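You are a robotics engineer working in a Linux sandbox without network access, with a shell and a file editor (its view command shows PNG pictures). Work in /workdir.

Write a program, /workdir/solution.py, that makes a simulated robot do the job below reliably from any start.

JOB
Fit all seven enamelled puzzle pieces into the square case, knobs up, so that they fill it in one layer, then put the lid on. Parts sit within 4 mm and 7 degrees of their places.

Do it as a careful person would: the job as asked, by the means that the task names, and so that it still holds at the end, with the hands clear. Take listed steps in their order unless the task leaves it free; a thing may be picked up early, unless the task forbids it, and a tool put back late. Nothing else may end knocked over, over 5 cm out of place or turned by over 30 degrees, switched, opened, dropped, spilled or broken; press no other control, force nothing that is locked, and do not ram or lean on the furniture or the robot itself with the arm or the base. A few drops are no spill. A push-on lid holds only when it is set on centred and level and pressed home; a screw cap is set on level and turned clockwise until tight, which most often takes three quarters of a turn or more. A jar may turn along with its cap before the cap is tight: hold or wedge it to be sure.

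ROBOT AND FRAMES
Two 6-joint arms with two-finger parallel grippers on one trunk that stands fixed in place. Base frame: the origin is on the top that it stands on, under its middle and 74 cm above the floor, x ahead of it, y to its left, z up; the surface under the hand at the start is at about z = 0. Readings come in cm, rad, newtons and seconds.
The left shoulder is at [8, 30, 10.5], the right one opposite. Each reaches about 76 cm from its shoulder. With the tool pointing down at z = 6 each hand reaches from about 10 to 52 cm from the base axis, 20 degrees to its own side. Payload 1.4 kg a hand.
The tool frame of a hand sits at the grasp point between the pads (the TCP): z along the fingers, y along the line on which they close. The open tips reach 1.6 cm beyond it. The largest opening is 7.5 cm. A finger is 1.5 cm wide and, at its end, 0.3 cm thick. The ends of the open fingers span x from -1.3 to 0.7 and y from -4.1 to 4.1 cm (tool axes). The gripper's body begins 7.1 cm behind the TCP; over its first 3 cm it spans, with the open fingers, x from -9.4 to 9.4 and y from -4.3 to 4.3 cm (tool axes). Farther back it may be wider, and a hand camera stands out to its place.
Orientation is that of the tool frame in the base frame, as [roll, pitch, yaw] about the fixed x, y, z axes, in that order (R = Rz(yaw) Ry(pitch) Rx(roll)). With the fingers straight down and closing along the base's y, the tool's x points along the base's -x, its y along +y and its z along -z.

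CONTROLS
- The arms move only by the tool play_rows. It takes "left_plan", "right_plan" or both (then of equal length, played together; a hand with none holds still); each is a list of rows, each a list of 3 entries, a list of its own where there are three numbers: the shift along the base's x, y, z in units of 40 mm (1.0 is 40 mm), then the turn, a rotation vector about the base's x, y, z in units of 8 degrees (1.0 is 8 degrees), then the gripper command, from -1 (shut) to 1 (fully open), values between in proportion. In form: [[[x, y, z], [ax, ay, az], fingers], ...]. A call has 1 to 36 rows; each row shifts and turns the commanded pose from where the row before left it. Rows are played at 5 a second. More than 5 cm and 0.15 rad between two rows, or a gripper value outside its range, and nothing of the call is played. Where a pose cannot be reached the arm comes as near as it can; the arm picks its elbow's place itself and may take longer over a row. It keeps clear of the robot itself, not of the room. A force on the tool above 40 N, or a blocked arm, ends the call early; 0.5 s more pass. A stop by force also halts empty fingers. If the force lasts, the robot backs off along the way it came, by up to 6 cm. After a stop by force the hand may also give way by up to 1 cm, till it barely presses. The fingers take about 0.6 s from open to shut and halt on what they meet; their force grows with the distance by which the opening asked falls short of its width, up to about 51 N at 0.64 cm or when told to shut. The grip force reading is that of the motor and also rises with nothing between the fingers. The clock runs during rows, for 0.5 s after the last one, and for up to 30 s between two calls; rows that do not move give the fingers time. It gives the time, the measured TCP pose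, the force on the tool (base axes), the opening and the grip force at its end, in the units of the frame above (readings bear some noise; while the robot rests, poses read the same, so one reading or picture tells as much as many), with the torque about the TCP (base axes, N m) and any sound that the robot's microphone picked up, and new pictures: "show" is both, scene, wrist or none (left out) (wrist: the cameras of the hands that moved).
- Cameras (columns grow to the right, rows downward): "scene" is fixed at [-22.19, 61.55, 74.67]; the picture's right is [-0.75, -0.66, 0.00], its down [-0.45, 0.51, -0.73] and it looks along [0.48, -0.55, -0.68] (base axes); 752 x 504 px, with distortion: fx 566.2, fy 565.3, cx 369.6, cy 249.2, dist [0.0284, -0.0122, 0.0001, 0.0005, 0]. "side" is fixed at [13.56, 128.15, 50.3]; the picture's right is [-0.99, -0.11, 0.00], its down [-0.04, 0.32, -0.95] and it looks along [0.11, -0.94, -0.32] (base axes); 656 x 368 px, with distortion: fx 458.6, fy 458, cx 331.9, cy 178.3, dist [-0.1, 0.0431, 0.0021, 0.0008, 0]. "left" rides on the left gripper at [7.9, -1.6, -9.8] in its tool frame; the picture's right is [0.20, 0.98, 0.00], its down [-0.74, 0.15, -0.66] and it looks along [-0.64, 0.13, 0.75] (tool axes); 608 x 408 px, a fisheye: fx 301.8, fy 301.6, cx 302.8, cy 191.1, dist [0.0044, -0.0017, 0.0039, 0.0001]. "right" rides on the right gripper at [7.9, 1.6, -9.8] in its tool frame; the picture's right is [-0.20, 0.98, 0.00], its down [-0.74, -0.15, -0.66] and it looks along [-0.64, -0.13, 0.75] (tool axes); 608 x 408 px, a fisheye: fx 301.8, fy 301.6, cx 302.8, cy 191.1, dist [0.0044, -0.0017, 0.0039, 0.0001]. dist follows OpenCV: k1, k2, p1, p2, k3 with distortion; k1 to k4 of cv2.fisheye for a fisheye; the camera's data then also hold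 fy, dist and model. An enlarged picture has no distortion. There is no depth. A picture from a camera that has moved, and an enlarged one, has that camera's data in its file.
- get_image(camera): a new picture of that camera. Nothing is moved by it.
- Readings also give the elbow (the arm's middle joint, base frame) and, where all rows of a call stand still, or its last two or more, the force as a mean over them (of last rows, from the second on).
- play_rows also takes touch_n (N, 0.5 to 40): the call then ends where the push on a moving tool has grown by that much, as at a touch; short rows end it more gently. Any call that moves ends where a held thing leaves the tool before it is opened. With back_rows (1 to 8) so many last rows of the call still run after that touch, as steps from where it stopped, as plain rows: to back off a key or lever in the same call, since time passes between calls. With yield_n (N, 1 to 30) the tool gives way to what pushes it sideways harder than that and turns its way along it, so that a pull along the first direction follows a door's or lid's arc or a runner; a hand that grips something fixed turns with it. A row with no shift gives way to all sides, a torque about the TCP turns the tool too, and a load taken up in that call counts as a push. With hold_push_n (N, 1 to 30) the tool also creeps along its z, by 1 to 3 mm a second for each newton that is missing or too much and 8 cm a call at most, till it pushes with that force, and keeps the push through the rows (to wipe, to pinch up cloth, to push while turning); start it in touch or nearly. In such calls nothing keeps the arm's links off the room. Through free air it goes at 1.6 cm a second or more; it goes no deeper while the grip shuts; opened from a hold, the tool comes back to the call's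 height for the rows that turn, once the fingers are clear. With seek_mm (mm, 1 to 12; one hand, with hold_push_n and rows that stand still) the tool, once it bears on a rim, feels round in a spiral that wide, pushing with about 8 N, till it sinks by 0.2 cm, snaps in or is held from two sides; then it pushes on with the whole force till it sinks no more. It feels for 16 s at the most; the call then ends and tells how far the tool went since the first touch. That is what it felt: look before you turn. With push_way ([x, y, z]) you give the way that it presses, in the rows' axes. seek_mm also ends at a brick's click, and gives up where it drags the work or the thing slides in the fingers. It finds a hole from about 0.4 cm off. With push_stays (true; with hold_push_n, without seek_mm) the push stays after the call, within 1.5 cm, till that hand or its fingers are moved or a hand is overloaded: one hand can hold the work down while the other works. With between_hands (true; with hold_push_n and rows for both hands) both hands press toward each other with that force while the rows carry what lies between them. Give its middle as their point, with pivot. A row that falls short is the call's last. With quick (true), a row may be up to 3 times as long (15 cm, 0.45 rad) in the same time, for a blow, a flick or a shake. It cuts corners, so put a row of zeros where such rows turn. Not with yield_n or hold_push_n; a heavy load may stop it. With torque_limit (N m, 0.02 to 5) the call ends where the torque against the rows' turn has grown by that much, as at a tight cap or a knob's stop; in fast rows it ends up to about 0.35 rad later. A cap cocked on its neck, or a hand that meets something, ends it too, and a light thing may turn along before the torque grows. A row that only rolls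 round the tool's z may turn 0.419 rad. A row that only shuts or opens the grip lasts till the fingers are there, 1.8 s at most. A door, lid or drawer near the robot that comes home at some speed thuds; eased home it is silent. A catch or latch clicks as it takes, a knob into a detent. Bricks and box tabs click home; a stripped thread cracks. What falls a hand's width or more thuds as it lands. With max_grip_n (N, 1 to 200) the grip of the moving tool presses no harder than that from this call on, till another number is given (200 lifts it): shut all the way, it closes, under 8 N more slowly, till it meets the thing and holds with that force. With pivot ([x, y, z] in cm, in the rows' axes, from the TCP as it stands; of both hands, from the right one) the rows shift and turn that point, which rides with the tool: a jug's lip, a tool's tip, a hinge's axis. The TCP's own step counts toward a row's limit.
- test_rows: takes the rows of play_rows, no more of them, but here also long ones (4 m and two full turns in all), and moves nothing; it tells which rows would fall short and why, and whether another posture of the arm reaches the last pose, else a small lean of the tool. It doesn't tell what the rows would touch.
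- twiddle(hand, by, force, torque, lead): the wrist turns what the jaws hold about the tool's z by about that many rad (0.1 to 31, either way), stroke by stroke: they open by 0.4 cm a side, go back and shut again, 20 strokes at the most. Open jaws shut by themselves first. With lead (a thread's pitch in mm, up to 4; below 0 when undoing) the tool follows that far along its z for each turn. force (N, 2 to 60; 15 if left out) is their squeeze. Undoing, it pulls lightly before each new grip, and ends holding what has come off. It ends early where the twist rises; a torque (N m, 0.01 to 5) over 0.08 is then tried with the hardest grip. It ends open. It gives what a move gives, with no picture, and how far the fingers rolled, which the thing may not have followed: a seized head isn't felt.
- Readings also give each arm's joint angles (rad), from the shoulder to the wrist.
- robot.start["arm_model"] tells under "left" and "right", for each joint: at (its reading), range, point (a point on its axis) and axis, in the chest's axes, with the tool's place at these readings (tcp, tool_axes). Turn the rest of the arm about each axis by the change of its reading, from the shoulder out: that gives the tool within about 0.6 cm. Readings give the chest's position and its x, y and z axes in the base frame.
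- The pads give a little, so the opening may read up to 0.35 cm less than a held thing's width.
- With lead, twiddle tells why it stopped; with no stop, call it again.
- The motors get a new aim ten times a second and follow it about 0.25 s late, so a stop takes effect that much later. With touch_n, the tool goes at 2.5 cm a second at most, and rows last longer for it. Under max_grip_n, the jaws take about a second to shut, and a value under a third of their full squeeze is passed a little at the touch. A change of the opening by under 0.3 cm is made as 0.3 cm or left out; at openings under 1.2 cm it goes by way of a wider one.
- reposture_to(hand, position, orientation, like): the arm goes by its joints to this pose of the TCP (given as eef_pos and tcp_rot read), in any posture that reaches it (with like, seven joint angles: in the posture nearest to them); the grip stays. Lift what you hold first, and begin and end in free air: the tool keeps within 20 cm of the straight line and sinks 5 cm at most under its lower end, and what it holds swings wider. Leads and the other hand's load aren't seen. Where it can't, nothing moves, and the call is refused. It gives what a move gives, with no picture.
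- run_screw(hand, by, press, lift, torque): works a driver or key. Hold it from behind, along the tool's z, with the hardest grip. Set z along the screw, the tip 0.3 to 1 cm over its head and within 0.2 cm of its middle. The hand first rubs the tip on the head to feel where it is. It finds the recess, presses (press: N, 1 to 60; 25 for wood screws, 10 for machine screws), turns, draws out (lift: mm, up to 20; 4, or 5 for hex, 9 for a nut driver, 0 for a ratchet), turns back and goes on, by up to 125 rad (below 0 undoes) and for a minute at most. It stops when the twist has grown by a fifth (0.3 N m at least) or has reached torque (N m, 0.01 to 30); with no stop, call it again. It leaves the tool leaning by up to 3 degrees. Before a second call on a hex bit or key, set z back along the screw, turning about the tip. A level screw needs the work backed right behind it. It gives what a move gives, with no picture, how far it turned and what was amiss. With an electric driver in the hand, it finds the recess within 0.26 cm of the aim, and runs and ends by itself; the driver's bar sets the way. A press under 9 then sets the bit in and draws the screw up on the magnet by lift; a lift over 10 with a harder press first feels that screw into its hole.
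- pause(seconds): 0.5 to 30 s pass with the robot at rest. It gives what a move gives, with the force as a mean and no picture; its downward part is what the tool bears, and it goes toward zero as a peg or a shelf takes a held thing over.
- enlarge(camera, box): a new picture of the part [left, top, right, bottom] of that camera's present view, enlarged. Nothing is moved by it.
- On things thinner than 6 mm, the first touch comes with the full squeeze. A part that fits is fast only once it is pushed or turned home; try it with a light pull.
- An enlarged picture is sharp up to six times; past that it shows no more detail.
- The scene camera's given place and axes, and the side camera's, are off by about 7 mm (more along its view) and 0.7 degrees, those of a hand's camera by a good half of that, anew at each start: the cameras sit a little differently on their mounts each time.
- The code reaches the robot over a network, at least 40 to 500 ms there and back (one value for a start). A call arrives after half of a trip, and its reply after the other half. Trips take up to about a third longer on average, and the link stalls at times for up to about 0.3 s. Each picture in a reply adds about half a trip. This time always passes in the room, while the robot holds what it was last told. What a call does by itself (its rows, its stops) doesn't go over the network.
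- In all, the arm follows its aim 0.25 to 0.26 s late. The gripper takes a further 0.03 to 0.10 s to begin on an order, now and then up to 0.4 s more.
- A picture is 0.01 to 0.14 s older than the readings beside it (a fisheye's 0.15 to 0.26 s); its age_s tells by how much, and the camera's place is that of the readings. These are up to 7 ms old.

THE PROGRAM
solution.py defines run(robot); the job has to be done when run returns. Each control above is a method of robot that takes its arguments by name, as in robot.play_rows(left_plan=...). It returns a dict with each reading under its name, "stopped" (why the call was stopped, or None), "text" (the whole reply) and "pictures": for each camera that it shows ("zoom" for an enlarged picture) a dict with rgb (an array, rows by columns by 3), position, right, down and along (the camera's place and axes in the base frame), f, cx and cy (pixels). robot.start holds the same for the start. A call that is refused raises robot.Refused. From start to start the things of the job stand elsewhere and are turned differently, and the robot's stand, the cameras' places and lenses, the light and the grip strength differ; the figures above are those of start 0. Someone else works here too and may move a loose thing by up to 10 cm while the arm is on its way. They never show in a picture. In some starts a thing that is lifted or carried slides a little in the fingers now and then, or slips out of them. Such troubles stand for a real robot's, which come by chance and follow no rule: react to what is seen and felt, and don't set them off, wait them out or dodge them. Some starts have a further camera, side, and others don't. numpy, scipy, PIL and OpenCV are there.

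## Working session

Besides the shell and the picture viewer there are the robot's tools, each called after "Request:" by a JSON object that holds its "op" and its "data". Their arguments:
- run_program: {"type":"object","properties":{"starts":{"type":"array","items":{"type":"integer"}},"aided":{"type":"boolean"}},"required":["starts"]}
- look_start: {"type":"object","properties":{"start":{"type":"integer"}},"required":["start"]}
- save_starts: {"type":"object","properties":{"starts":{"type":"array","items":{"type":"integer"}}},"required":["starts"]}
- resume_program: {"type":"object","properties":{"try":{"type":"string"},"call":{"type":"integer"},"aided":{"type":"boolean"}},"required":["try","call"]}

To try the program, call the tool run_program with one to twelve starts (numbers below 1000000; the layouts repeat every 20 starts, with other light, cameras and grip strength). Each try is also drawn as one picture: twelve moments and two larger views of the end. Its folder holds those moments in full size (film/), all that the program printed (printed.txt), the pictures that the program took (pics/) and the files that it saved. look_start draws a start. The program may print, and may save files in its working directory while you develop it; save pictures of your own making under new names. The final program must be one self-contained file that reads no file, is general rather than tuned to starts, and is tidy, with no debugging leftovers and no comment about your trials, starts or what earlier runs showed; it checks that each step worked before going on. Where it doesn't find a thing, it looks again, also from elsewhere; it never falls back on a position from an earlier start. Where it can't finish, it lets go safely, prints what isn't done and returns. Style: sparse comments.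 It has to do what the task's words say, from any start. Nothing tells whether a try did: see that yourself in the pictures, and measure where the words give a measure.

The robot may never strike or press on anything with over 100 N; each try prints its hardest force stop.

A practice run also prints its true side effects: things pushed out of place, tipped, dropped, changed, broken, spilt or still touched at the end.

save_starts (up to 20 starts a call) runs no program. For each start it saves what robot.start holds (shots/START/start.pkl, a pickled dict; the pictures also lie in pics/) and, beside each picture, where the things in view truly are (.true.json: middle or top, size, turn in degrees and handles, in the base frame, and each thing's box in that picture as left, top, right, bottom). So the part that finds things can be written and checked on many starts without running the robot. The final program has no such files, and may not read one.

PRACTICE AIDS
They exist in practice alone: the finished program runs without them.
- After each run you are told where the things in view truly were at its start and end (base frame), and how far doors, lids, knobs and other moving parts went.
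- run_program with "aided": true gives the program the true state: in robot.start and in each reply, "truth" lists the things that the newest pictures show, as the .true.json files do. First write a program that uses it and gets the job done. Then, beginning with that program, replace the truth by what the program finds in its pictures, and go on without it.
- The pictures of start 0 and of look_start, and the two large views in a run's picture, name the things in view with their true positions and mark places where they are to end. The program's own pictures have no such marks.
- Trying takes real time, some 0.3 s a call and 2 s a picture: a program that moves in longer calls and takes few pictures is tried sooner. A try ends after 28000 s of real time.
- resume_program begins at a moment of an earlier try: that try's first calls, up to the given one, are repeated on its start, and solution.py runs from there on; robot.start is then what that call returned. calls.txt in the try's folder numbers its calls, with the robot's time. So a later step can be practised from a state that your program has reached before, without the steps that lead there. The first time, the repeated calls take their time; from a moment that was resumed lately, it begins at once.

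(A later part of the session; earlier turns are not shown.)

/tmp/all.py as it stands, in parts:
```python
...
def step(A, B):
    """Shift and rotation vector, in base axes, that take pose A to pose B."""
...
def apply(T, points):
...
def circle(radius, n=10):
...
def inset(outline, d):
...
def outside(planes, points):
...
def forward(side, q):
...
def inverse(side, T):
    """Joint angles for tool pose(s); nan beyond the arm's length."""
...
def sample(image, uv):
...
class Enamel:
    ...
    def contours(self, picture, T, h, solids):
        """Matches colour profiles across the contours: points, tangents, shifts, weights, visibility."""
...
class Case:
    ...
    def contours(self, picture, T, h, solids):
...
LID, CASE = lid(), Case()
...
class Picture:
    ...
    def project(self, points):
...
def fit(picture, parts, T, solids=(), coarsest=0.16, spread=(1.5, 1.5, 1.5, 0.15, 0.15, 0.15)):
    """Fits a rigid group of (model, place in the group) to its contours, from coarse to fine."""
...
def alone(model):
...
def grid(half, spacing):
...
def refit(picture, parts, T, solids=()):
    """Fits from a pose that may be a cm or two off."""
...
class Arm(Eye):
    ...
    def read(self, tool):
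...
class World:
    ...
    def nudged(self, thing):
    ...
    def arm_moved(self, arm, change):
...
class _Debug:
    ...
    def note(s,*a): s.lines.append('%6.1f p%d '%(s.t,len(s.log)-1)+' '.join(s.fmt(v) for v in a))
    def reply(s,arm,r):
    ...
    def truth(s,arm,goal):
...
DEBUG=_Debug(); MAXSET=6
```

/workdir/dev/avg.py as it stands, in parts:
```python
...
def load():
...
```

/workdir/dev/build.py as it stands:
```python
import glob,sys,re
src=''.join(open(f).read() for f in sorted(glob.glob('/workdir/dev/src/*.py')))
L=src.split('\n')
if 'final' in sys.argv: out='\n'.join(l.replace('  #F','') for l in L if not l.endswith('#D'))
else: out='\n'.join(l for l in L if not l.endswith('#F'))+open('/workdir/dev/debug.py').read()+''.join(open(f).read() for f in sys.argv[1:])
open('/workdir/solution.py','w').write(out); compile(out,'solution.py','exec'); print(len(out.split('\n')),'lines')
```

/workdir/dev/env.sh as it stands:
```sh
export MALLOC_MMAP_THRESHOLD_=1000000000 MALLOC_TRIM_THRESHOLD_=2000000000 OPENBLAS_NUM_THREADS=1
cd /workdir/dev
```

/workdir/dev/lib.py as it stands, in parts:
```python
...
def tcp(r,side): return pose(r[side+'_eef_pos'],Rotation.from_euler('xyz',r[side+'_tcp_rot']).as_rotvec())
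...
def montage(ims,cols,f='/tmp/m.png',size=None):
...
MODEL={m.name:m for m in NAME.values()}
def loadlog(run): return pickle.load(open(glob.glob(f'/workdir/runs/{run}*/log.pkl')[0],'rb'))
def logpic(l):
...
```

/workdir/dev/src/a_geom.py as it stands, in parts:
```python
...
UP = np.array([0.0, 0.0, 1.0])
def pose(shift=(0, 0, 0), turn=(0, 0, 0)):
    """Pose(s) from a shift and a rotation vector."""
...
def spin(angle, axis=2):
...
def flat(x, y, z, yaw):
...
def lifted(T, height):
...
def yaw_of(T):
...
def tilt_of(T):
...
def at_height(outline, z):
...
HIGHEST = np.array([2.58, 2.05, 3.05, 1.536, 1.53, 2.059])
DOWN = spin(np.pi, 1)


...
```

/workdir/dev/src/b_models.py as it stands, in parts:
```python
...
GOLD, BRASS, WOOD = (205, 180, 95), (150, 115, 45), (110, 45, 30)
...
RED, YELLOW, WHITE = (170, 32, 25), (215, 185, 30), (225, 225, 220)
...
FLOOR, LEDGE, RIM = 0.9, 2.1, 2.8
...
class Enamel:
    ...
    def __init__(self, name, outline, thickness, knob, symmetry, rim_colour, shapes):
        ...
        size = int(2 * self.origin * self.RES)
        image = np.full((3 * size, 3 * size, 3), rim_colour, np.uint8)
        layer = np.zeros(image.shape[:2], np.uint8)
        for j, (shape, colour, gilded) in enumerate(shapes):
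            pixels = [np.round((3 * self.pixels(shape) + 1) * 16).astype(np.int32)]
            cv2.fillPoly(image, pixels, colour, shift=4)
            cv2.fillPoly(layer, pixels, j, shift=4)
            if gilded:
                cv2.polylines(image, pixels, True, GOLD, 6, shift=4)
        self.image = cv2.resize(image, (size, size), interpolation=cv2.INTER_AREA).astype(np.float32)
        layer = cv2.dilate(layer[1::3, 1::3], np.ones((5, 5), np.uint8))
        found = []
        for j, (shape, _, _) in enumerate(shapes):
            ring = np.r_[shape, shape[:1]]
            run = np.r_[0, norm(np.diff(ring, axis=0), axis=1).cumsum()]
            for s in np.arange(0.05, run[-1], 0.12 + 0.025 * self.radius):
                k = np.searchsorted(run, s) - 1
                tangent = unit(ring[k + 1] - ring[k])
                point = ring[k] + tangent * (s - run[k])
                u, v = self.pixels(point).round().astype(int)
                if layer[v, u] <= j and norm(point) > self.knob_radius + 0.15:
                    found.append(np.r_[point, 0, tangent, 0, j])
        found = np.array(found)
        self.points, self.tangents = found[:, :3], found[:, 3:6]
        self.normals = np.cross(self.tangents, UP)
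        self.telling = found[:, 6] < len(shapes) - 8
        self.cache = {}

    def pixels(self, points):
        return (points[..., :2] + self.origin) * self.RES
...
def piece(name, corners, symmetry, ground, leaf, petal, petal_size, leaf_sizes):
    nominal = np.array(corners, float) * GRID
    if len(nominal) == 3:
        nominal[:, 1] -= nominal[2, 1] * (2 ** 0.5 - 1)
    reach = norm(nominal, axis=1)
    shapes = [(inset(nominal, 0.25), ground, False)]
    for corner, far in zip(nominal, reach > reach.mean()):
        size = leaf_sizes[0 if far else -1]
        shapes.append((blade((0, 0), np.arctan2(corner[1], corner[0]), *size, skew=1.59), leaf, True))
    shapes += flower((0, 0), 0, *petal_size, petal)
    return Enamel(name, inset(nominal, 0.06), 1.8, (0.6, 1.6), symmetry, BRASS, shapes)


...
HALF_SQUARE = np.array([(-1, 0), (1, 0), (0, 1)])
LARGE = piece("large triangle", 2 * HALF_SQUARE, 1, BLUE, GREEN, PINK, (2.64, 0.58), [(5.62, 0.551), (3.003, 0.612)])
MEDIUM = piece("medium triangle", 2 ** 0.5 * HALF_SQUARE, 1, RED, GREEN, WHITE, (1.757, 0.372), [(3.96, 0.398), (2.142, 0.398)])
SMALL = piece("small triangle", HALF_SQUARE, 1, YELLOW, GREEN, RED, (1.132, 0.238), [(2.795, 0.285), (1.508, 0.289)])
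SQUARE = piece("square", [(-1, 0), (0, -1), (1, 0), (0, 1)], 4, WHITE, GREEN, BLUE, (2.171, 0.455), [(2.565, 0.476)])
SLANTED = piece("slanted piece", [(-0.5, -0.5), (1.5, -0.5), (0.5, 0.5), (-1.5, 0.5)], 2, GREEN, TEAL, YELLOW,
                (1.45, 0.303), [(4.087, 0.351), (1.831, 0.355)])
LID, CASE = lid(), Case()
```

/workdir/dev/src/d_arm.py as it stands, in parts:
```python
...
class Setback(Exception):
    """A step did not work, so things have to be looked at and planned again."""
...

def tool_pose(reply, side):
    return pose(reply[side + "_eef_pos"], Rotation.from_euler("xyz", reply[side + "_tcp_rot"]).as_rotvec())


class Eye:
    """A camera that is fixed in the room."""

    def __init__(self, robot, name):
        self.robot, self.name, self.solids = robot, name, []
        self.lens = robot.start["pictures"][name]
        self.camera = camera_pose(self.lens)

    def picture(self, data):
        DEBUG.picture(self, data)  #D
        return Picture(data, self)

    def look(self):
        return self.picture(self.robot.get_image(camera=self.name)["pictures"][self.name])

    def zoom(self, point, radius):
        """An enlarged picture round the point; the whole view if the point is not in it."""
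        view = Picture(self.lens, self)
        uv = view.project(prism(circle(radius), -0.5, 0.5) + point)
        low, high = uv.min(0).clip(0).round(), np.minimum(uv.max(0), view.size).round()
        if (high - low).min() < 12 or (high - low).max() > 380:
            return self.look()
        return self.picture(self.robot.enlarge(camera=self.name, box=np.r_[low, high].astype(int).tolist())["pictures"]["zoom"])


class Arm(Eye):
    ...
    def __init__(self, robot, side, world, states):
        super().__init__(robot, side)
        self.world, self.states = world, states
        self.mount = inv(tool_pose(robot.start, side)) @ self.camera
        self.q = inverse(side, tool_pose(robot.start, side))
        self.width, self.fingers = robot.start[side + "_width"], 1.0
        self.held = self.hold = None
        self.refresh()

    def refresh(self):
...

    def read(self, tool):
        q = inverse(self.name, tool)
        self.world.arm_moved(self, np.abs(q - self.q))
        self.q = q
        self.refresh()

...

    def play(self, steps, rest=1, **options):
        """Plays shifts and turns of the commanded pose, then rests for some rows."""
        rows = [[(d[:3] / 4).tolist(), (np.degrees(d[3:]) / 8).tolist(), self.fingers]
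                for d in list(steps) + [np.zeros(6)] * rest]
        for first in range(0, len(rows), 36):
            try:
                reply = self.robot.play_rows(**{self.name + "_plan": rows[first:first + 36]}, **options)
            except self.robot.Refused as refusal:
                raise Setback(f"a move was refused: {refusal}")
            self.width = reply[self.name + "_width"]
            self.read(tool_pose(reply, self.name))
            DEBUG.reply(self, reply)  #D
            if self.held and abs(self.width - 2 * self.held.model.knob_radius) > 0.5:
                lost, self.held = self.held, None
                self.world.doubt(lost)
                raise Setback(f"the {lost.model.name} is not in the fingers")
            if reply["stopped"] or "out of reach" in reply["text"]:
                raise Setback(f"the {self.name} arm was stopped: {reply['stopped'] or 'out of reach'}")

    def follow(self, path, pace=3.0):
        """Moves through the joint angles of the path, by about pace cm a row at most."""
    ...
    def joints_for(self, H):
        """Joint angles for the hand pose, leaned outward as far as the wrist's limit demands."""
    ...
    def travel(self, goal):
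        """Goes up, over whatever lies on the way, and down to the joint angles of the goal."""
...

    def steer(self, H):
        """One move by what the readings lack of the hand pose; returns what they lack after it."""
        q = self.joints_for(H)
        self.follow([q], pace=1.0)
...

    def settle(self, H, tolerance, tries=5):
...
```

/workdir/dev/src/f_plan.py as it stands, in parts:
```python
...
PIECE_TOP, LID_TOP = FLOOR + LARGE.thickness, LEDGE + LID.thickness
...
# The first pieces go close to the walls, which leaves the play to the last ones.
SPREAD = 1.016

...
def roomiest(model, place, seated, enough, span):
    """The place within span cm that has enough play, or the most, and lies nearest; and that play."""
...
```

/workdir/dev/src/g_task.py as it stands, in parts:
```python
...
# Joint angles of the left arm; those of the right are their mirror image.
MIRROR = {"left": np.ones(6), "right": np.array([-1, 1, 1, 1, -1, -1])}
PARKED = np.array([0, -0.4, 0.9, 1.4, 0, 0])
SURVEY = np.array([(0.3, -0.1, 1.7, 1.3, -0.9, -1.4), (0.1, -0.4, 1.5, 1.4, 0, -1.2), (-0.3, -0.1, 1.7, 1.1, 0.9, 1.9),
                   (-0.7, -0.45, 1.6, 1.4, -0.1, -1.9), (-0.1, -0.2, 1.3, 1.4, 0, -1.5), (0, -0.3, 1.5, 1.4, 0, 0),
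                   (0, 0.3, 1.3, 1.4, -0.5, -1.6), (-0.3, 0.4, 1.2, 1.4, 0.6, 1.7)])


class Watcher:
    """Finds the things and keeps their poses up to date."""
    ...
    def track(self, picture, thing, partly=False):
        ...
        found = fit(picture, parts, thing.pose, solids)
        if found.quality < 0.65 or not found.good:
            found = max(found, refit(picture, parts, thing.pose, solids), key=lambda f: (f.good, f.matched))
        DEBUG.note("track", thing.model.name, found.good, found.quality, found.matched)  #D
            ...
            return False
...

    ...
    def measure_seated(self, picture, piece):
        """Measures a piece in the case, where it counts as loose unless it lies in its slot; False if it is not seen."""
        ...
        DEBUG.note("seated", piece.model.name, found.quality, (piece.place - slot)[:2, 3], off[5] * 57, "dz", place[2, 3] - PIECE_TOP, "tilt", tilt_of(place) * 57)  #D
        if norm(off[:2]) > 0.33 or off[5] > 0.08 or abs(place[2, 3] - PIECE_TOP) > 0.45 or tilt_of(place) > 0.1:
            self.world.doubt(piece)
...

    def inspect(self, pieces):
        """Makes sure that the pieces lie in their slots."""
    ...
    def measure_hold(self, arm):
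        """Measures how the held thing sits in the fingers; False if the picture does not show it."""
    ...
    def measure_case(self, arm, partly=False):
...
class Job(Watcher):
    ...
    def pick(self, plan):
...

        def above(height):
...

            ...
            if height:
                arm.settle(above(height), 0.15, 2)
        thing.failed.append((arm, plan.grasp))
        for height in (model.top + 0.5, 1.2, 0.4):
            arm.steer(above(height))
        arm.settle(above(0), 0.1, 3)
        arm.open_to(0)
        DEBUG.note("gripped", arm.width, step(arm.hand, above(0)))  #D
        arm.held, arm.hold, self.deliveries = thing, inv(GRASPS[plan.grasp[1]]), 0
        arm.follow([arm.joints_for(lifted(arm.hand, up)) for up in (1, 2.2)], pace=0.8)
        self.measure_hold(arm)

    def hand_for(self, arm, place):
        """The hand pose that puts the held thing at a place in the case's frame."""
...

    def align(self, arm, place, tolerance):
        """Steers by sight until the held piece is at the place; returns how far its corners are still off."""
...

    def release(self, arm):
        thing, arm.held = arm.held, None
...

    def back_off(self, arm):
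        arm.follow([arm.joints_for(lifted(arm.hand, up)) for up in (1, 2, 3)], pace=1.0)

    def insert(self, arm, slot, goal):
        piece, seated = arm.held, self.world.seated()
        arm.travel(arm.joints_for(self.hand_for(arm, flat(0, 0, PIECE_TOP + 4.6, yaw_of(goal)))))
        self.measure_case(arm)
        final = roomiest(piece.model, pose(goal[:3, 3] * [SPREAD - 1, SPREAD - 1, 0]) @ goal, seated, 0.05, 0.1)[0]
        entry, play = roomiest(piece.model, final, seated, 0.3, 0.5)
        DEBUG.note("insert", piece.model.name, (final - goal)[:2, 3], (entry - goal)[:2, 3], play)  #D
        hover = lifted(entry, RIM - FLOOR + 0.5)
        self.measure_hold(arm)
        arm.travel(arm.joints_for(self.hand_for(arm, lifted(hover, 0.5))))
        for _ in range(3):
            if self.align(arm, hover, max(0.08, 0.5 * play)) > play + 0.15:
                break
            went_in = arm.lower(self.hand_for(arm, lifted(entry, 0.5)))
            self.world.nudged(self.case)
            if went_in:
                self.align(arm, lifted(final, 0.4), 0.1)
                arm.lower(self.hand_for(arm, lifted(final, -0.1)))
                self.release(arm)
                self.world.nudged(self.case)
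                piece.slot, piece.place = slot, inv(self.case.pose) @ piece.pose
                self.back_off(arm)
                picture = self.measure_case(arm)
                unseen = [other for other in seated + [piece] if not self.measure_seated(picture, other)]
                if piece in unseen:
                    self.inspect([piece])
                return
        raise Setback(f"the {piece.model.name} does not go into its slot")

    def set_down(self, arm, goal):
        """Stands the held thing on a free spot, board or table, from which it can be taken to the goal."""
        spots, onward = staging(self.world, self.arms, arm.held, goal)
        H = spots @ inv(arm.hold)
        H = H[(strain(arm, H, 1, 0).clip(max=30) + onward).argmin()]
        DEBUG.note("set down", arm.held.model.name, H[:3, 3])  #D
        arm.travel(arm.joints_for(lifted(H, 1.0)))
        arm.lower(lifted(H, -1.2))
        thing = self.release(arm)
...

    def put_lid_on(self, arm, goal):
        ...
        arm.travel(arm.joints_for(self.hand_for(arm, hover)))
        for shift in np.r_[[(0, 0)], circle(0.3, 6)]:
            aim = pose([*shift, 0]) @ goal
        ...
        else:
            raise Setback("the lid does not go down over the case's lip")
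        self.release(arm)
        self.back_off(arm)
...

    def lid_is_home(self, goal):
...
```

View /tmp/m.png

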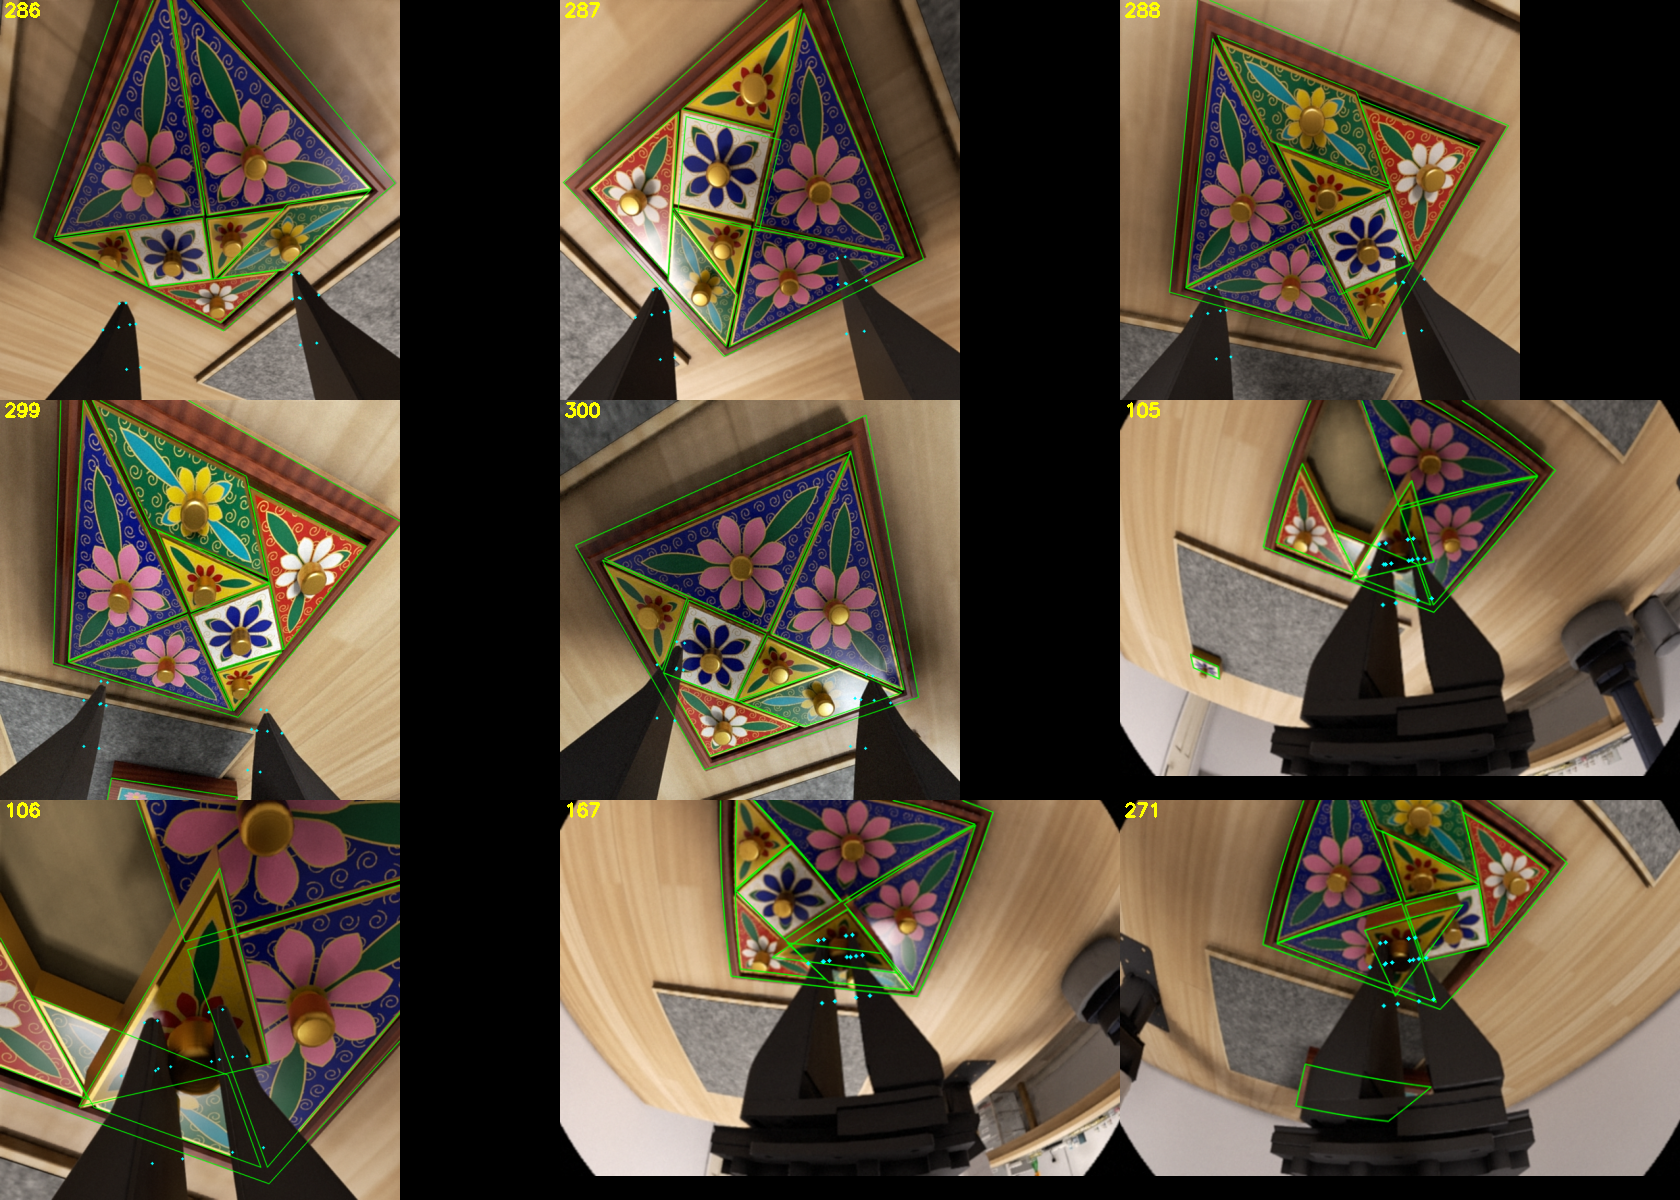

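```bash
cd /workdir/dev; . ./env.sh; cat > t_pat.py <<'E'
from lib import *
from scipy.optimize import least_squares
np.set_printoptions(precision=3)
L=loadlog('014'); obs={}
for i in (208,209,210,223,224,225,286,287,288,299,300):
    l=L[i]; p=logpic(l); th=[(MODEL[n],T,pl) for n,T,s,pl in l['things']]
    C=fit(p,alone(CASE)+[(m,pl) for m,T,pl in th[2:4]],th[0][1],[pl_@inv(T) for m,T,pl in th[4:] for pl_ in m.solids]).pose
    for k,(m,T,pl) in enumerate(th[2:]):
        if pl is None: continue
        sol=[s@inv(C@pl2) for j,(m2,T2,pl2) in enumerate(th[2:]) if j!=k and pl2 is not None for s in m2.solids]+[s@inv(C) for s in CASE.solids]
        f=fit(p,alone(m),C@pl,sol,spread=(1,1,.002,.0005,.0005,.1))
        if f.quality<.55: continue
        pts,tan,sh,w,vis=m.contours(p,f.pose,0.03,sol); ok=w>.5
        obs.setdefault(m.name,[]).append((np.flatnonzero(ok),(sh*m.normals).sum(1)[ok]))
for name,o in obs.items():
    m=MODEL[name]; n=len(m.points)
    rim=outside(m.footprint,m.points)>-0.2; rim&=np.arange(n)<np.flatnonzero(~rim)[0]
    leaf=m.telling&~rim; pet=~m.telling
    I=np.concatenate([np.full(len(a),i) for i,(a,b) in enumerate(o)]); J=np.concatenate([a for a,b in o]); S=np.concatenate([b for a,b in o])
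    P=m.points[J]; N=m.normals[J]; rad=(P*N).sum(1)
    def f(x):
        v=x[5:].reshape(-1,3)[I]
        return S-(v[:,0]*N[:,0]+v[:,1]*N[:,1]+v[:,2]*(P[:,0]*N[:,1]-P[:,1]*N[:,0])+x[0]*rim[J]+leaf[J]*(x[1]*rad+x[3])+pet[J]*(x[2]*rad+x[4]))
    s=least_squares(f,np.zeros(5+3*len(o)),loss='soft_l1',f_scale=.01)
    print(name,len(o),'rim,leafscale,petscale,leafoff,petoff',s.x[:5],np.median(np.abs(s.fun)).round(4),[int(a[J].sum()) for a in (rim,leaf,pet)],'mean',[np.median((s.fun+0)[a[J]]).round(3) for a in (rim,leaf,pet)])
E
python t_pat.py
```

```text
large triangle 22 rim,leafscale,petscale,leafoff,petoff [ 0.001  0.002  0.005  0.003 -0.   ] 0.0069 [2121, 815, 2304] mean [np.float64(-0.001), np.float64(0.0), np.float64(-0.0)]
medium triangle 4 rim,leafscale,petscale,leafoff,petoff [-0.01   0.004  0.017  0.006 -0.003] 0.0065 [195, 151, 222] mean [np.float64(0.001), np.float64(0.001), np.float64(-0.001)]
slanted piece 10 rim,leafscale,petscale,leafoff,petoff [-0.001  0.005  0.01   0.006  0.   ] 0.0065 [517, 512, 407] mean [np.float64(-0.0), np.float64(-0.0), np.float64(-0.0)]
small triangle 11 rim,leafscale,petscale,leafoff,petoff [ 0.034  0.01   0.007 -0.012 -0.008] 0.0058 [474, 389, 343] mean [np.float64(0.001), np.float64(-0.0), np.float64(-0.001)]
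square 1 rim,leafscale,petscale,leafoff,petoff [ 0.035  0.008  0.004 -0.012 -0.01 ] 0.006 [72, 33, 110] mean [np.float64(0.0), np.float64(0.0), np.float64(0.0)]
```

```bash
cd /workdir/dev; . ./env.sh; cat > t_rim.py <<'E'
from lib import *
L=loadlog('014'); ims=[]
for i,name in ((104,'small triangle'),(106,'small triangle'),(168,'small triangle'),(272,'small triangle'),(102,'small triangle'),(165,'small triangle'),(150,'square'),(147,'square'),(60,'medium triangle')):
    l=L[i]; p=logpic(l); m=MODEL[name]
    T=min([T for n,T,s,pl in l['things'] if n==name and T is not None],key=lambda T:norm((T-l['hand'])[:3,3]))
    f=fit(p,alone(m),T); T=f.pose
    g=grid(3.9,0.015)[60:-60]; im=sample(p.data['rgb'],p.project(apply(T,g.reshape(-1,3))).reshape(len(g),-1,2)).copy()
    pts,tan,sh,w,vis=m.contours(p,T,0.04,[])
    for q,ww,v in zip(pts,w,vis):
        cv2.circle(im,tuple(((q[:2]-g[0,0,:2])/0.015).round().astype(int)),2,(0,255,0) if ww>.3 else (255,0,255) if v else (90,90,90),-1)
    cv2.putText(im,'%d q%.2f'%(i,f.quality),(4,16),0,.6,(255,255,0),2); ims.append(im)
montage(ims,3)
E
python t_rim.py
```

```text
(no output)
```

View /tmp/m.png

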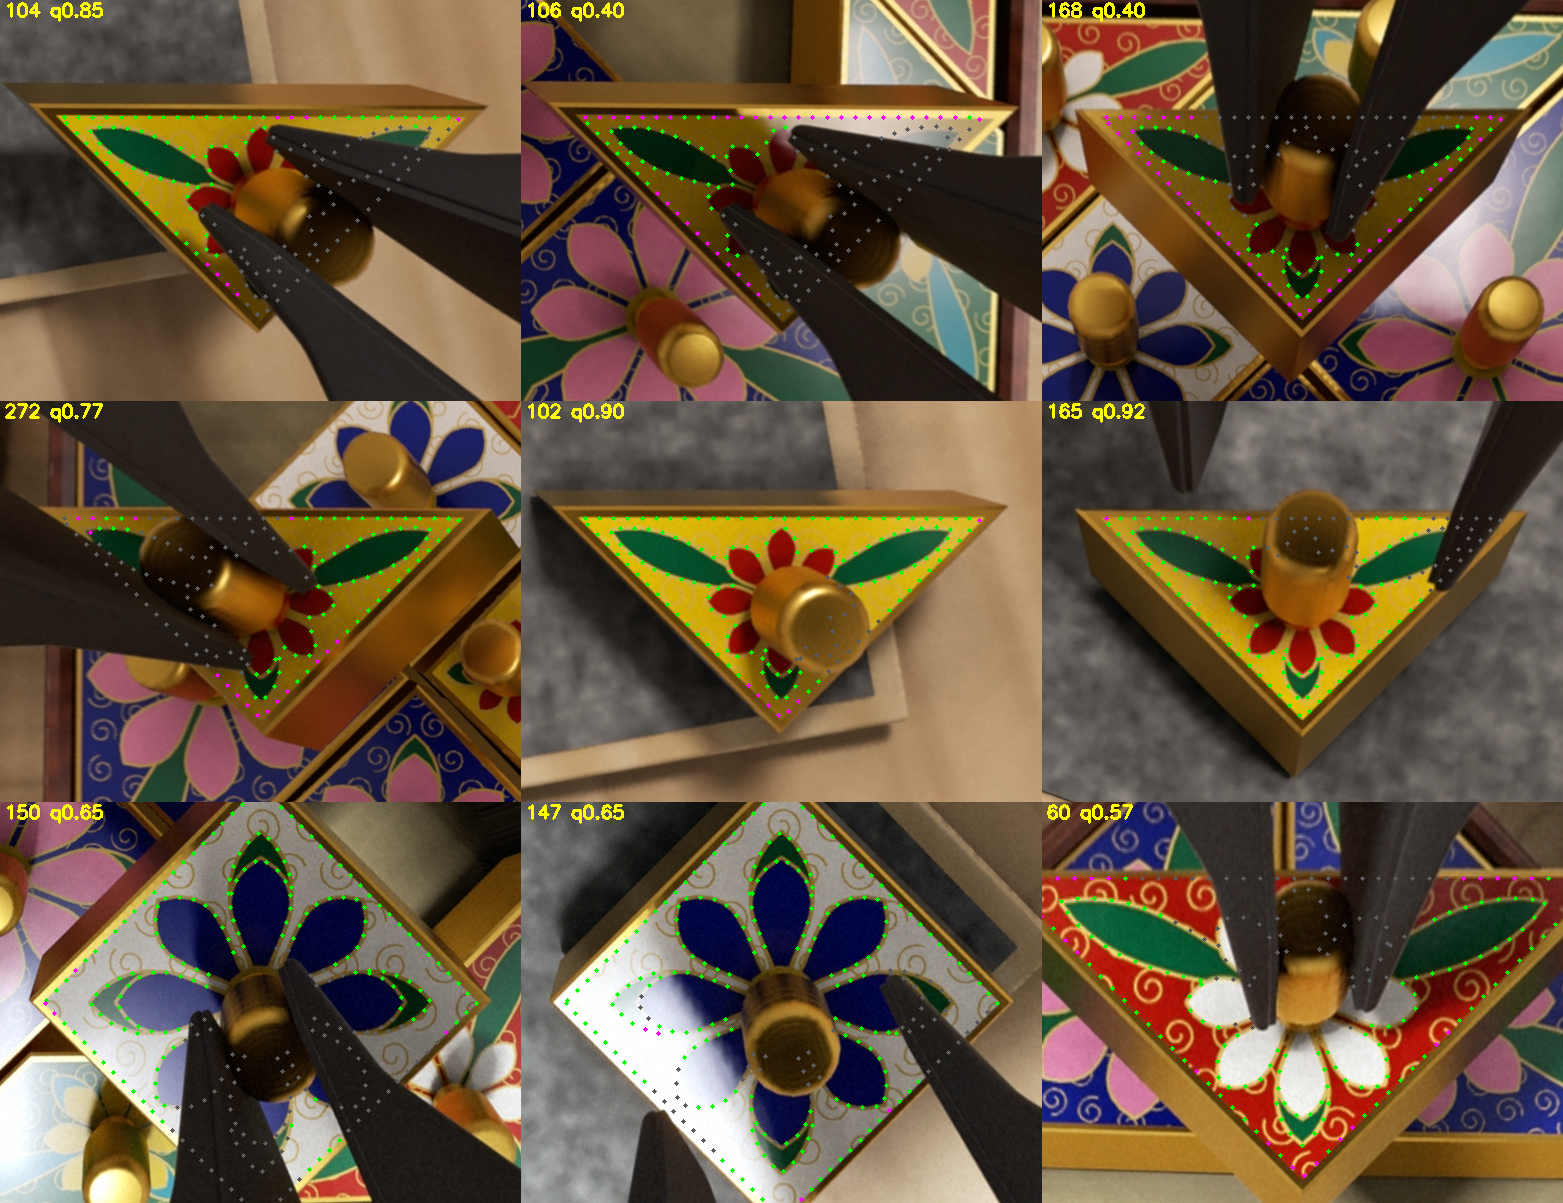

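```bash
cd /workdir/dev; . ./env.sh; cp -r src src_old3; python - <<'E'
import re
def sub(f,a,b,n=1):
    s=open('src/'+f).read(); assert s.count(a)>=1,(f,a); open('src/'+f,'w').write(s.replace(a,b,n))
# models
sub('b_models.py','shapes = [(inset(nominal, 0.25), ground, False)]','shapes = [(inset(nominal, 0.232), ground, True)]')
sub('b_models.py','cv2.polylines(image, pixels, True, GOLD, 6, shift=4)','cv2.polylines(image, pixels, True, GOLD, 8, shift=4)')
sub('b_models.py','''        self.telling = found[:, 6] < len(shapes) - 8
''','''        self.telling = found[:, 6] < len(shapes) - 8
        if shapes[0][1] == YELLOW:  # in the shade it looks just like the brass round it
            self.telling = found[:, 6] > 0
''')
E
python t_pat.py; python - <<'E'
from lib import *
for s in range(20):
    st=pickle.load(open(f'/workdir/shots/{s}/start.pkl','rb')); o=[]
    for side in ('left','right'):
        j=st[side+'_joint angles']; q=np.r_[j[0],j[1],j[3],j[4],np.pi/2-j[5],j[6]]
        o+=[step(forward(side,q),tcp(st,side))*[1,1,1,57,57,57],j[2]]
    print(s,*o)
E
```

```text
large triangle 22 rim,leafscale,petscale,leafoff,petoff [ 0.014  0.     0.002  0.002 -0.002] 0.0067 [1982, 1007, 2304] mean [np.float64(0.0), np.float64(0.0), np.float64(-0.0)]
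medium triangle 3 rim,leafscale,petscale,leafoff,petoff [ 0.02   0.002  0.017  0.01  -0.003] 0.0069 [130, 120, 189] mean [np.float64(0.0), np.float64(0.001), np.float64(-0.001)]
slanted piece 7 rim,leafscale,petscale,leafoff,petoff [ 0.021  0.004  0.008  0.003 -0.001] 0.0059 [413, 370, 315] mean [np.float64(0.0), np.float64(-0.001), np.float64(-0.0)]
small triangle 22 rim,leafscale,petscale,leafoff,petoff [-2.205  0.005  7.009 -0.004 -6.585] 0.0085 [822, 1484, 822] mean [np.float64(0.001), np.float64(-0.0), np.float64(0.001)]
square 2 rim,leafscale,petscale,leafoff,petoff [ 0.039  0.01   0.007 -0.011 -0.01 ] 0.0059 [161, 73, 219] mean [np.float64(0.002), np.float64(0.0), np.float64(0.0)]
0 [-0.01 -0.73  0.02 -0.76 -0.03  0.04] 0.0 [ 0.03  0.03  0.05  0.   -0.14  0.09] 0.0
1 [-0.02 -0.76  0.03 -0.75  0.03 -0.01] 0.0 [ 0.03 -0.03  0.03  0.   -0.14 -0.09] 0.0
2 [-0.03 -0.66 -0.   -0.76  0.03  0.09] 0.0 [-0.02  0.01  0.04  0.    0.03  0.02] 0.0
3 [ 0.01 -0.71 -0.   -0.99 -0.03 -0.  ] 0.0 [-0.    0.03  0.01  0.06 -0.03  0.09] 0.0
4 [-0.06 -0.77  0.01 -0.81  0.09  0.04] 0.0 [ 0.04  0.02  0.05  0.06 -0.14 -0.04] 0.0
5 [-0.02 -0.77  0.04 -0.76 -0.03 -0.02] 0.0 [-0.03  0.01 -0.01 -0.08  0.15  0.03] 0.0
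6 [ 0.01 42.21  0.    0.39 -0.11  0.02] 0.0 [-0.01  0.01  0.01  0.07  0.03 -0.04] 0.0
7 [ 0.   66.1  -0.    2.55  0.01  0.44] 0.0 [-0.04 -0.02 -0.02  0.02  0.09  0.02] 0.0
8 [ 0.03 -0.71  0.02 -0.59 -0.02 -0.03] 0.0 [ 0.02  0.02  0.04  0.01 -0.03  0.02] 0.0
9 [ 0.01 -0.72 -0.02 -0.58 -0.02 -0.02] 0.0 [-0.01  0.01  0.02  0.06  0.09  0.02] 0.0
10 [-0.01 -0.84  0.04 -0.99 -0.03 -0.08] 0.0 [-0.03 -0.    0.02  0.    0.09  0.08] 0.0
11 [ 0.   -0.78 -0.03 -0.75  0.03  0.23] 0.0 [-0.01  0.01 -0.    0.05  0.09 -0.02] 0.0
12 [-0.02 -0.7   0.01 -0.59 -0.03  0.21] 0.0 [ 0.01  0.04  0.03  0.05 -0.08 -0.02] 0.0
13 [-0.04 -0.69 -0.03 -0.58  0.09 -0.01] 0.0 [-0.02 -0.    0.01 -0.11 -0.03  0.15] 0.0
14 [ 0.03 -0.77  0.01 -0.74 -0.03  0.23] 0.0 [ 0.01 -0.03  0.01 -0.05 -0.03  0.02] 0.0
15 [ 0.01 -0.67 -0.01 -0.4  -0.02  0.22] 0.0 [-0.02  0.02  0.01 -0.11  0.03  0.08] 0.0
16 [-0.02 -0.79  0.02 -0.82  0.03 -0.02] 0.0 [ 0.04  0.03 -0.02 -0.01 -0.02  0.09] 0.0
17 [-0.02 -0.7  -0.   -0.58  0.09 -0.  ] 0.0 [-0.01  0.    0.03  0.06 -0.03  0.03] 0.0
18 [ 0.   -0.62 -0.02 -0.58  0.03  0.45] 0.0 [-0.02 -0.03 -0.    0.06 -0.03 -0.04] 0.0
19 [ 0.01 -0.84  0.03 -0.99 -0.14 -0.19] 0.0 [-0.01  0.01 -0.    0.06 -0.03  0.02] 0.0
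```

```bash
cd /workdir/dev; . ./env.sh; python - <<'E'
from lib import *
np.set_printoptions(precision=3)
for s in (6,7,18):
    st=pickle.load(open(f'/workdir/shots/{s}/start.pkl','rb'))
    for side in ('left','right'):
        print(s,side,np.array(st[side+'_joint angles']),inverse(side,tcp(st,side)))
for side in ('left','right'): print(side,[(j['axis'],j['range']) for j in st['arm_model'][side]['joints']] if 'joints' in st['arm_model'][side] else st['arm_model'][side])
E
```

```text
6 left [-0.806  0.077  0.     1.798  1.269  1.578 -0.806] [0.806 0.075 1.799 1.268 0.006 0.806]
6 right [0.007 0.464 0.    1.281 1.426 1.566 0.017] [0.007 0.464 1.281 1.427 0.006 0.017]
7 left [-1.086  0.372  0.     1.438  1.312  1.581 -1.082] [1.086 0.371 1.439 1.311 0.011 1.082]
7 right [0.007 0.464 0.    1.278 1.429 1.567 0.016] [0.006 0.464 1.28  1.429 0.004 0.015]
18 left [0.005 0.445 0.    1.321 1.405 1.566 0.009] [-0.006  0.446  1.321  1.405 -0.006 -0.009]
18 right [0.007 0.466 0.    1.278 1.429 1.566 0.009] [0.006 0.465 1.28  1.428 0.006 0.008]
left {'at': [0.00611, 0.44576, 0.0, 1.32087, 1.40464, 1.56556, 0.0089], 'range': [[-2.58309, 3.01942], [-1.53589, 2.05949], [0.0, 0.0], [0.03491, 3.05433], [-1.53589, 1.53589], [0.03491, 3.10669], [-2.05949, 2.05949]], 'point': [[6.0, 30.0, -4.09], [8.0, 29.99, 0.0], [8.0, 29.99, 0.0], [19.38, 29.92, 23.82], [44.58, 29.76, 24.94], [48.31, 29.74, 17.43], [44.26, 29.75, 14.02]], 'axis': [[0.0, 0.0, -1.0], [0.0061, 1.0, 0.0], [0.0, 0.0, 0.0], [0.0061, 1.0, 0.0], [0.0061, 1.0, 0.0], [0.9995, -0.0061, -0.0297], [0.0297, 0.005, 0.9995]], 'slides': [False, False, False, False, False, False, False], 'tcp': [39.47, 29.67, 1.05], 'tool_axes': [[-0.9996, -0.0029, 0.0297], [-0.003, 1.0, -0.0049], [-0.0297, -0.005, -0.9995]]}
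right {'at': [0.00646, 0.466, 0.0, 1.2781, 1.42925, 1.56591, 0.00873], 'range': [[-2.58309, 3.01942], [-1.53589, 2.05949], [0.0, 0.0], [0.03491, 3.05433], [-1.53589, 1.53589], [0.03491, 3.10669], [-2.05949, 2.05949]], 'point': [[6.0, -30.0, -4.09], [8.0, -29.98, 0.0], [8.0, -29.98, 0.0], [19.86, -29.91, 23.59], [45.03, -29.74, 25.27], [48.74, -29.72, 17.75], [44.68, -29.73, 14.35]], 'axis': [[0.0, 0.0, 1.0], [-0.0065, 1.0, 0.0], [0.0, 0.0, 0.0], [-0.0065, 1.0, 0.0], [-0.0065, 1.0, 0.0], [-0.9995, -0.0065, 0.0318], [-0.0319, 0.0046, -0.9995]], 'slides': [False, False, False, False, False, False, False], 'tcp': [39.87, -29.66, 1.39], 'tool_axes': [[-0.9995, 0.0023, 0.0319], [0.0024, 1.0, 0.0046], [-0.0319, 0.0046, -0.9995]]}
```

```bash
cd /workdir/dev; . ./env.sh; cat > ed.py <<'E'
def sub(f,a,b,n=1):
    s=open('/workdir/dev/src/'+f).read(); assert s.count(a)>=1,(f,a); open('/workdir/dev/src/'+f,'w').write(s.replace(a,b,n))
def between(f,a,b,new):
    s=open('/workdir/dev/src/'+f).read(); i=s.index(a); j=s.index(b,i) if b else len(s); open('/workdir/dev/src/'+f,'w').write(s[:i]+new+s[j:])
E
python - <<'E'
from ed import *
sub('b_models.py','shapes = [(inset(nominal, 0.232), ground, True)]','shapes = [(inset(nominal, 0.215 if ground in (YELLOW, WHITE) else 0.25), ground, False)]')
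sub('b_models.py','(1.757, 0.372), [(3.96, 0.398), (2.142, 0.398)]','(1.78, 0.375), [(3.98, 0.404), (2.153, 0.404)]')
sub('b_models.py','(2.64, 0.58), [(5.62, 0.551), (3.003, 0.612)]','(2.645, 0.58), [(5.625, 0.553), (3.005, 0.614)]')
sub('b_models.py','(1.45, 0.303), [(4.087, 0.351), (1.831, 0.355)]','(1.462, 0.304), [(4.105, 0.355), (1.84, 0.359)]')
sub('b_models.py','(1.132, 0.238), [(2.795, 0.285), (1.508, 0.289)]','(1.132, 0.232), [(2.81, 0.277), (1.513, 0.281)]')
sub('b_models.py','(2.171, 0.455), [(2.565, 0.476)]','(2.175, 0.448), [(2.578, 0.469)]')
sub('t_pat.py','a','a') if 0 else 0
E
sed -i 's/leaf=m.telling&~rim; pet=~m.telling/npet=np.cumsum(norm(np.diff(m.points,axis=0,prepend=0),axis=1)>0); pet=~m.telling\&~rim if m is not SMALL else (~rim)\&(norm(m.points,axis=1)<1.14)\&(np.arange(n)>n*.6); leaf=~rim\&~pet/' t_pat.py; python t_pat.py
```

```text
large triangle 22 rim,leafscale,petscale,leafoff,petoff [ 0.002  0.002  0.002  0.    -0.001] 0.0067 [2123, 1008, 2308] mean [np.float64(-0.001), np.float64(0.0), np.float64(-0.0)]
medium triangle 4 rim,leafscale,petscale,leafoff,petoff [-0.01  -0.     0.003  0.004 -0.001] 0.0059 [196, 146, 222] mean [np.float64(0.0), np.float64(0.0), np.float64(-0.001)]
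slanted piece 10 rim,leafscale,petscale,leafoff,petoff [-0.001  0.004 -0.002  0.    -0.001] 0.0067 [517, 550, 411] mean [np.float64(-0.0), np.float64(-0.0), np.float64(-0.0)]
small triangle 22 rim,leafscale,petscale,leafoff,petoff [ 0.022 -0.004  0.008  0.005 -0.001] 0.0074 [705, 766, 750] mean [np.float64(-0.005), np.float64(0.0), np.float64(-0.0)]
square 2 rim,leafscale,petscale,leafoff,petoff [ 0.013 -0.003  0.006  0.006 -0.005] 0.0059 [162, 72, 219] mean [np.float64(0.002), np.float64(0.0), np.float64(0.001)]
```

```bash
cd /workdir/dev; . ./env.sh; python - <<'E'
from ed import *
sub('b_models.py','0.215 if ground','0.2 if ground')
sub('a_geom.py','''DOWN = spin(np.pi, 1)
''','''MIRROR = {"left": np.ones(6), "right": np.array([-1, 1, 1, 1, -1, -1])}
DOWN = spin(np.pi, 1)


def joint_angles(reply, side):
    j = reply[side + "_joint angles"]
    return np.array([-j[0], j[1], j[3], j[4], j[5] - np.pi / 2, -j[6]]) * MIRROR[side]
''')
sub('g_task.py','''MIRROR = {"left": np.ones(6), "right": np.array([-1, 1, 1, 1, -1, -1])}
''','')
between('d_arm.py','def tool_pose','class Eye','')
sub('d_arm.py','''        self.mount = inv(tool_pose(robot.start, side)) @ self.camera
        self.q = inverse(side, tool_pose(robot.start, side))
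''','''        self.q = joint_angles(robot.start, side)
        self.mount = inv(forward(side, self.q)) @ self.camera
''')
between('d_arm.py','    def read(self, tool):','    def play(','''    def read(self, reply):
        q = joint_angles(reply, self.name)
        self.world.arm_moved(self, np.abs(q - self.q))
        self.q, self.width = q, reply[self.name + "_width"]
        self.refresh()

''')
sub('d_arm.py','''            self.width = reply[self.name + "_width"]
            self.read(tool_pose(reply, self.name))
''','''            self.read(reply)
''')
sub('d_arm.py','def play(self, steps, rest=1, **options):','def play(self, steps, rest=2):')
sub('d_arm.py','rows[first:first + 36]}, **options)','rows[first:first + 36]})')
between('d_arm.py','    def steer(self, H):',None,'''    def steer(self, H, tolerance, tries=4):
        """Corrects the hand's pose by its readings; the soft joints take up part of each correction."""
        for _ in range(tries):
            q = self.joints_for(H)
            lack = step(forward(self.name, self.q), forward(self.name, q))
            DEBUG.note("steer", lack * [1, 1, 1, 57, 57, 57])  #D
            if norm(lack * [1, 1, 0.3, 2, 2, 5]) < tolerance:
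                break
            self.follow([q if norm(lack[:3]) > 0.5 else self.q + 0.8 * (q - self.q)], pace=1.0)

    def lower(self, H, push=0.8):
        """Sinks toward the hand pose in short, corrected steps; returns the height that is left.

        Where something holds the hand up, the command goes push cm further, some 9 N a cm, and eases off again.
        """
        most, spent, lag = np.repeat([0.4, 0.025], 3), np.zeros(6), -0.4
        while lag < push and self.hand[2, 3] > H[2, 3] + 0.12:
            height = self.hand[2, 3]
            d = (spent + 0.6 * (lag < 0.15) * step(self.hand, H)).clip(-most, most) - spent
            spent += d
            d[2] = -0.3
            self.play([d], rest=1)
            sunk = height - self.hand[2, 3]
            lag = 0 if sunk > 0.22 else lag + 0.3 - sunk
            DEBUG.note("lower", step(self.hand, H) * [1, 1, 1, 57, 57, 57], lag, self.force)  #D
        left = self.hand[2, 3] - H[2, 3]
        if lag > 0.3:
            self.play([np.r_[lag * UP, 0, 0, 0]])
        return left


''')
sub('f_plan.py','SPREAD = 1.016','SPREAD = 1.02')
sub('g_task.py','''                arm.settle(above(height), 0.15, 2)
        thing.failed.append((arm, plan.grasp))
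        for height in (model.top + 0.5, 1.2, 0.4):
            arm.steer(above(height))
        arm.settle(above(0), 0.1, 3)
''','''                arm.steer(above(height), 0.2, 2)
        thing.failed.append((arm, plan.grasp))
        arm.steer(above(model.top + 0.3), 0.15, 2)
        for height in (1.2, 0.5, 0):
            arm.steer(above(height), 0, 1)
        arm.steer(above(0), 0.1, 2)
''')
between('g_task.py','    def align(self','    def release(','''    def align(self, arm, place):
        """Steers by sight until the held piece hangs over the place."""
        corners = at_height(arm.held.model.outline, 0)
        for _ in range(3):
            arm.steer(self.hand_for(arm, place), 0.12, 3)
            self.measure_hold(arm)
            self.measure_case(arm, partly=True)
            off = apply(inv(self.case.pose) @ arm.held.pose, corners) - apply(place, corners)
            DEBUG.note("align", off.mean(0), norm(off * [1, 1, 0.3], axis=1).max())  #D
            if norm(off * [1, 1, 0.3], axis=1).max() < 0.3:
                break

''')
between('g_task.py','    def insert(self','    def set_down(','''    def insert(self, arm, slot, goal):
        piece, seated = arm.held, self.world.seated()
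        arm.travel(arm.joints_for(self.hand_for(arm, flat(0, 0, PIECE_TOP + 4.6, yaw_of(goal)))))
        self.measure_case(arm)
        final = roomiest(piece.model, pose(goal[:3, 3] * [SPREAD - 1, SPREAD - 1, 0]) @ goal, seated, 0.03, 0.12)[0]
        entry, play = roomiest(piece.model, final, seated, 0.25, 0.4)
        DEBUG.note("insert", piece.model.name, (final - goal)[:2, 3], (entry - goal)[:2, 3], play)  #D
        depth = RIM - FLOOR
        arm.travel(arm.joints_for(self.hand_for(arm, lifted(entry, depth + 1.1))))
        for _ in range(3):
            self.align(arm, lifted(entry, depth + 1.1))
            arm.lower(self.hand_for(arm, lifted(entry, depth + 0.4)))
            arm.steer(self.hand_for(arm, lifted(entry, depth + 0.35)), 0.1, 3)
            left = arm.lower(self.hand_for(arm, lifted(entry, 0.9)))
            self.world.nudged(self.case)
            if left < 0.3:
                arm.steer(self.hand_for(arm, lifted(final, 0.8)), 0.15, 1)
                arm.lower(self.hand_for(arm, lifted(final, -0.6)), 0.5)
                self.measure_hold(arm)
                DEBUG.note("down", apply(inv(self.case.pose @ final) @ piece.pose, at_height(piece.model.outline, 0)))  #D
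                if (self.case.pose @ final)[2, 3] > apply(piece.pose, piece.model.corners)[:, 2].max() - 0.9:
                    break
            DEBUG.note("BLOCKED", left)  #D
            self.back_off(arm, self.hand_for(arm, lifted(entry, depth + 1.3))[2, 3] - arm.hand[2, 3])
        else:
            raise Setback(f"the {piece.model.name} does not go into its slot")
        self.release(arm)
        piece.slot, piece.place = slot, inv(self.case.pose) @ piece.pose
        self.back_off(arm)
        picture = self.measure_case(arm)
        unseen = [other for other in seated + [piece] if not self.measure_seated(picture, other)]
        if piece in unseen:
            self.inspect([piece])

''')
sub('g_task.py','''    def back_off(self, arm):
        arm.follow([arm.joints_for(lifted(arm.hand, up)) for up in (1, 2, 3)], pace=1.0)
''','''    def back_off(self, arm, height=3.0):
        arm.follow([arm.joints_for(lifted(arm.hand, up)) for up in np.linspace(0, height, 4)[1:]], pace=1.0)
''')
sub('g_task.py','''        arm.follow([arm.joints_for(lifted(arm.hand, up)) for up in (1, 2.2)], pace=0.8)
''','''        self.back_off(arm, 2.2)
''')
sub('g_task.py','arm.lower(lifted(H, -1.2))','arm.lower(lifted(H, -1.5), 0.5)')
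between('g_task.py','        for shift in np.r_[[(0, 0)], circle(0.3, 6)]:','        else:\n            raise Setback("the lid does','''        for shift in np.r_[np.zeros((2, 2)), circle(0.3, 6)]:
            aim = pose([*shift, 0]) @ goal
            for _ in range(3):
                self.measure_hold(arm)
                if norm(step(arm.hand, self.hand_for(arm, lifted(aim, 1.5))) * [1, 1, 0.3, 2, 2, 8]) < 0.2:
                    break
                arm.steer(self.hand_for(arm, lifted(aim, 1.5)), 0.1)
            DEBUG.truth(arm, goal)  #D
            arm.lower(self.hand_for(arm, lifted(aim, -0.8)), 1.2)
            self.measure_hold(arm)
            DEBUG.truth(arm, goal)  #D
            if self.lid_is_home(goal):
                break
            DEBUG.note("BLOCKED lid")  #D
            self.back_off(arm, 1.2)
''')
sub('g_task.py','if norm(off[:2]) > 0.33 or off[5] > 0.08 or abs(place[2, 3] - PIECE_TOP) > 0.45 or tilt_of(place) > 0.1:','if norm(off[:2]) > 0.38 or off[5] > 0.1 or abs(place[2, 3] - PIECE_TOP) > 0.65 or tilt_of(place) > 0.12:')
sub('g_task.py','''        if found.quality < 0.65 or not found.good:
            found = max(found, refit(picture, alone(thing.model), thing.pose), key=lambda f: (f.good, f.matched))''','''        if found.quality < 0.6 or not found.good:
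            found = max(found, refit(picture, alone(thing.model), thing.pose), key=lambda f: (f.good, f.matched))''')
E
cat > sumry.py <<'E'
import sys,glob,re
for pat in sys.argv[1:]:
  for d in sorted(glob.glob(f'/workdir/runs/{pat}*')):
    try: L=open(d+'/notes.txt').read().split('\n')
    except OSError: print(d,'no notes'); continue
    c=lambda k: sum(k in l for l in L)
    print('==',d.split('/')[-1],'t',L[-2][:12],'plans',c(' plan '),'inserts',c(' insert '),'setdown',c(' set down '),'blocked',c('BLOCKED'))
    for l in L:
        if any(k in l for k in ('SETBACK','BLOCKED','TEXT','set down')): print('    ',l[:170])
E
python build.py
```

```text
1422 lines
```

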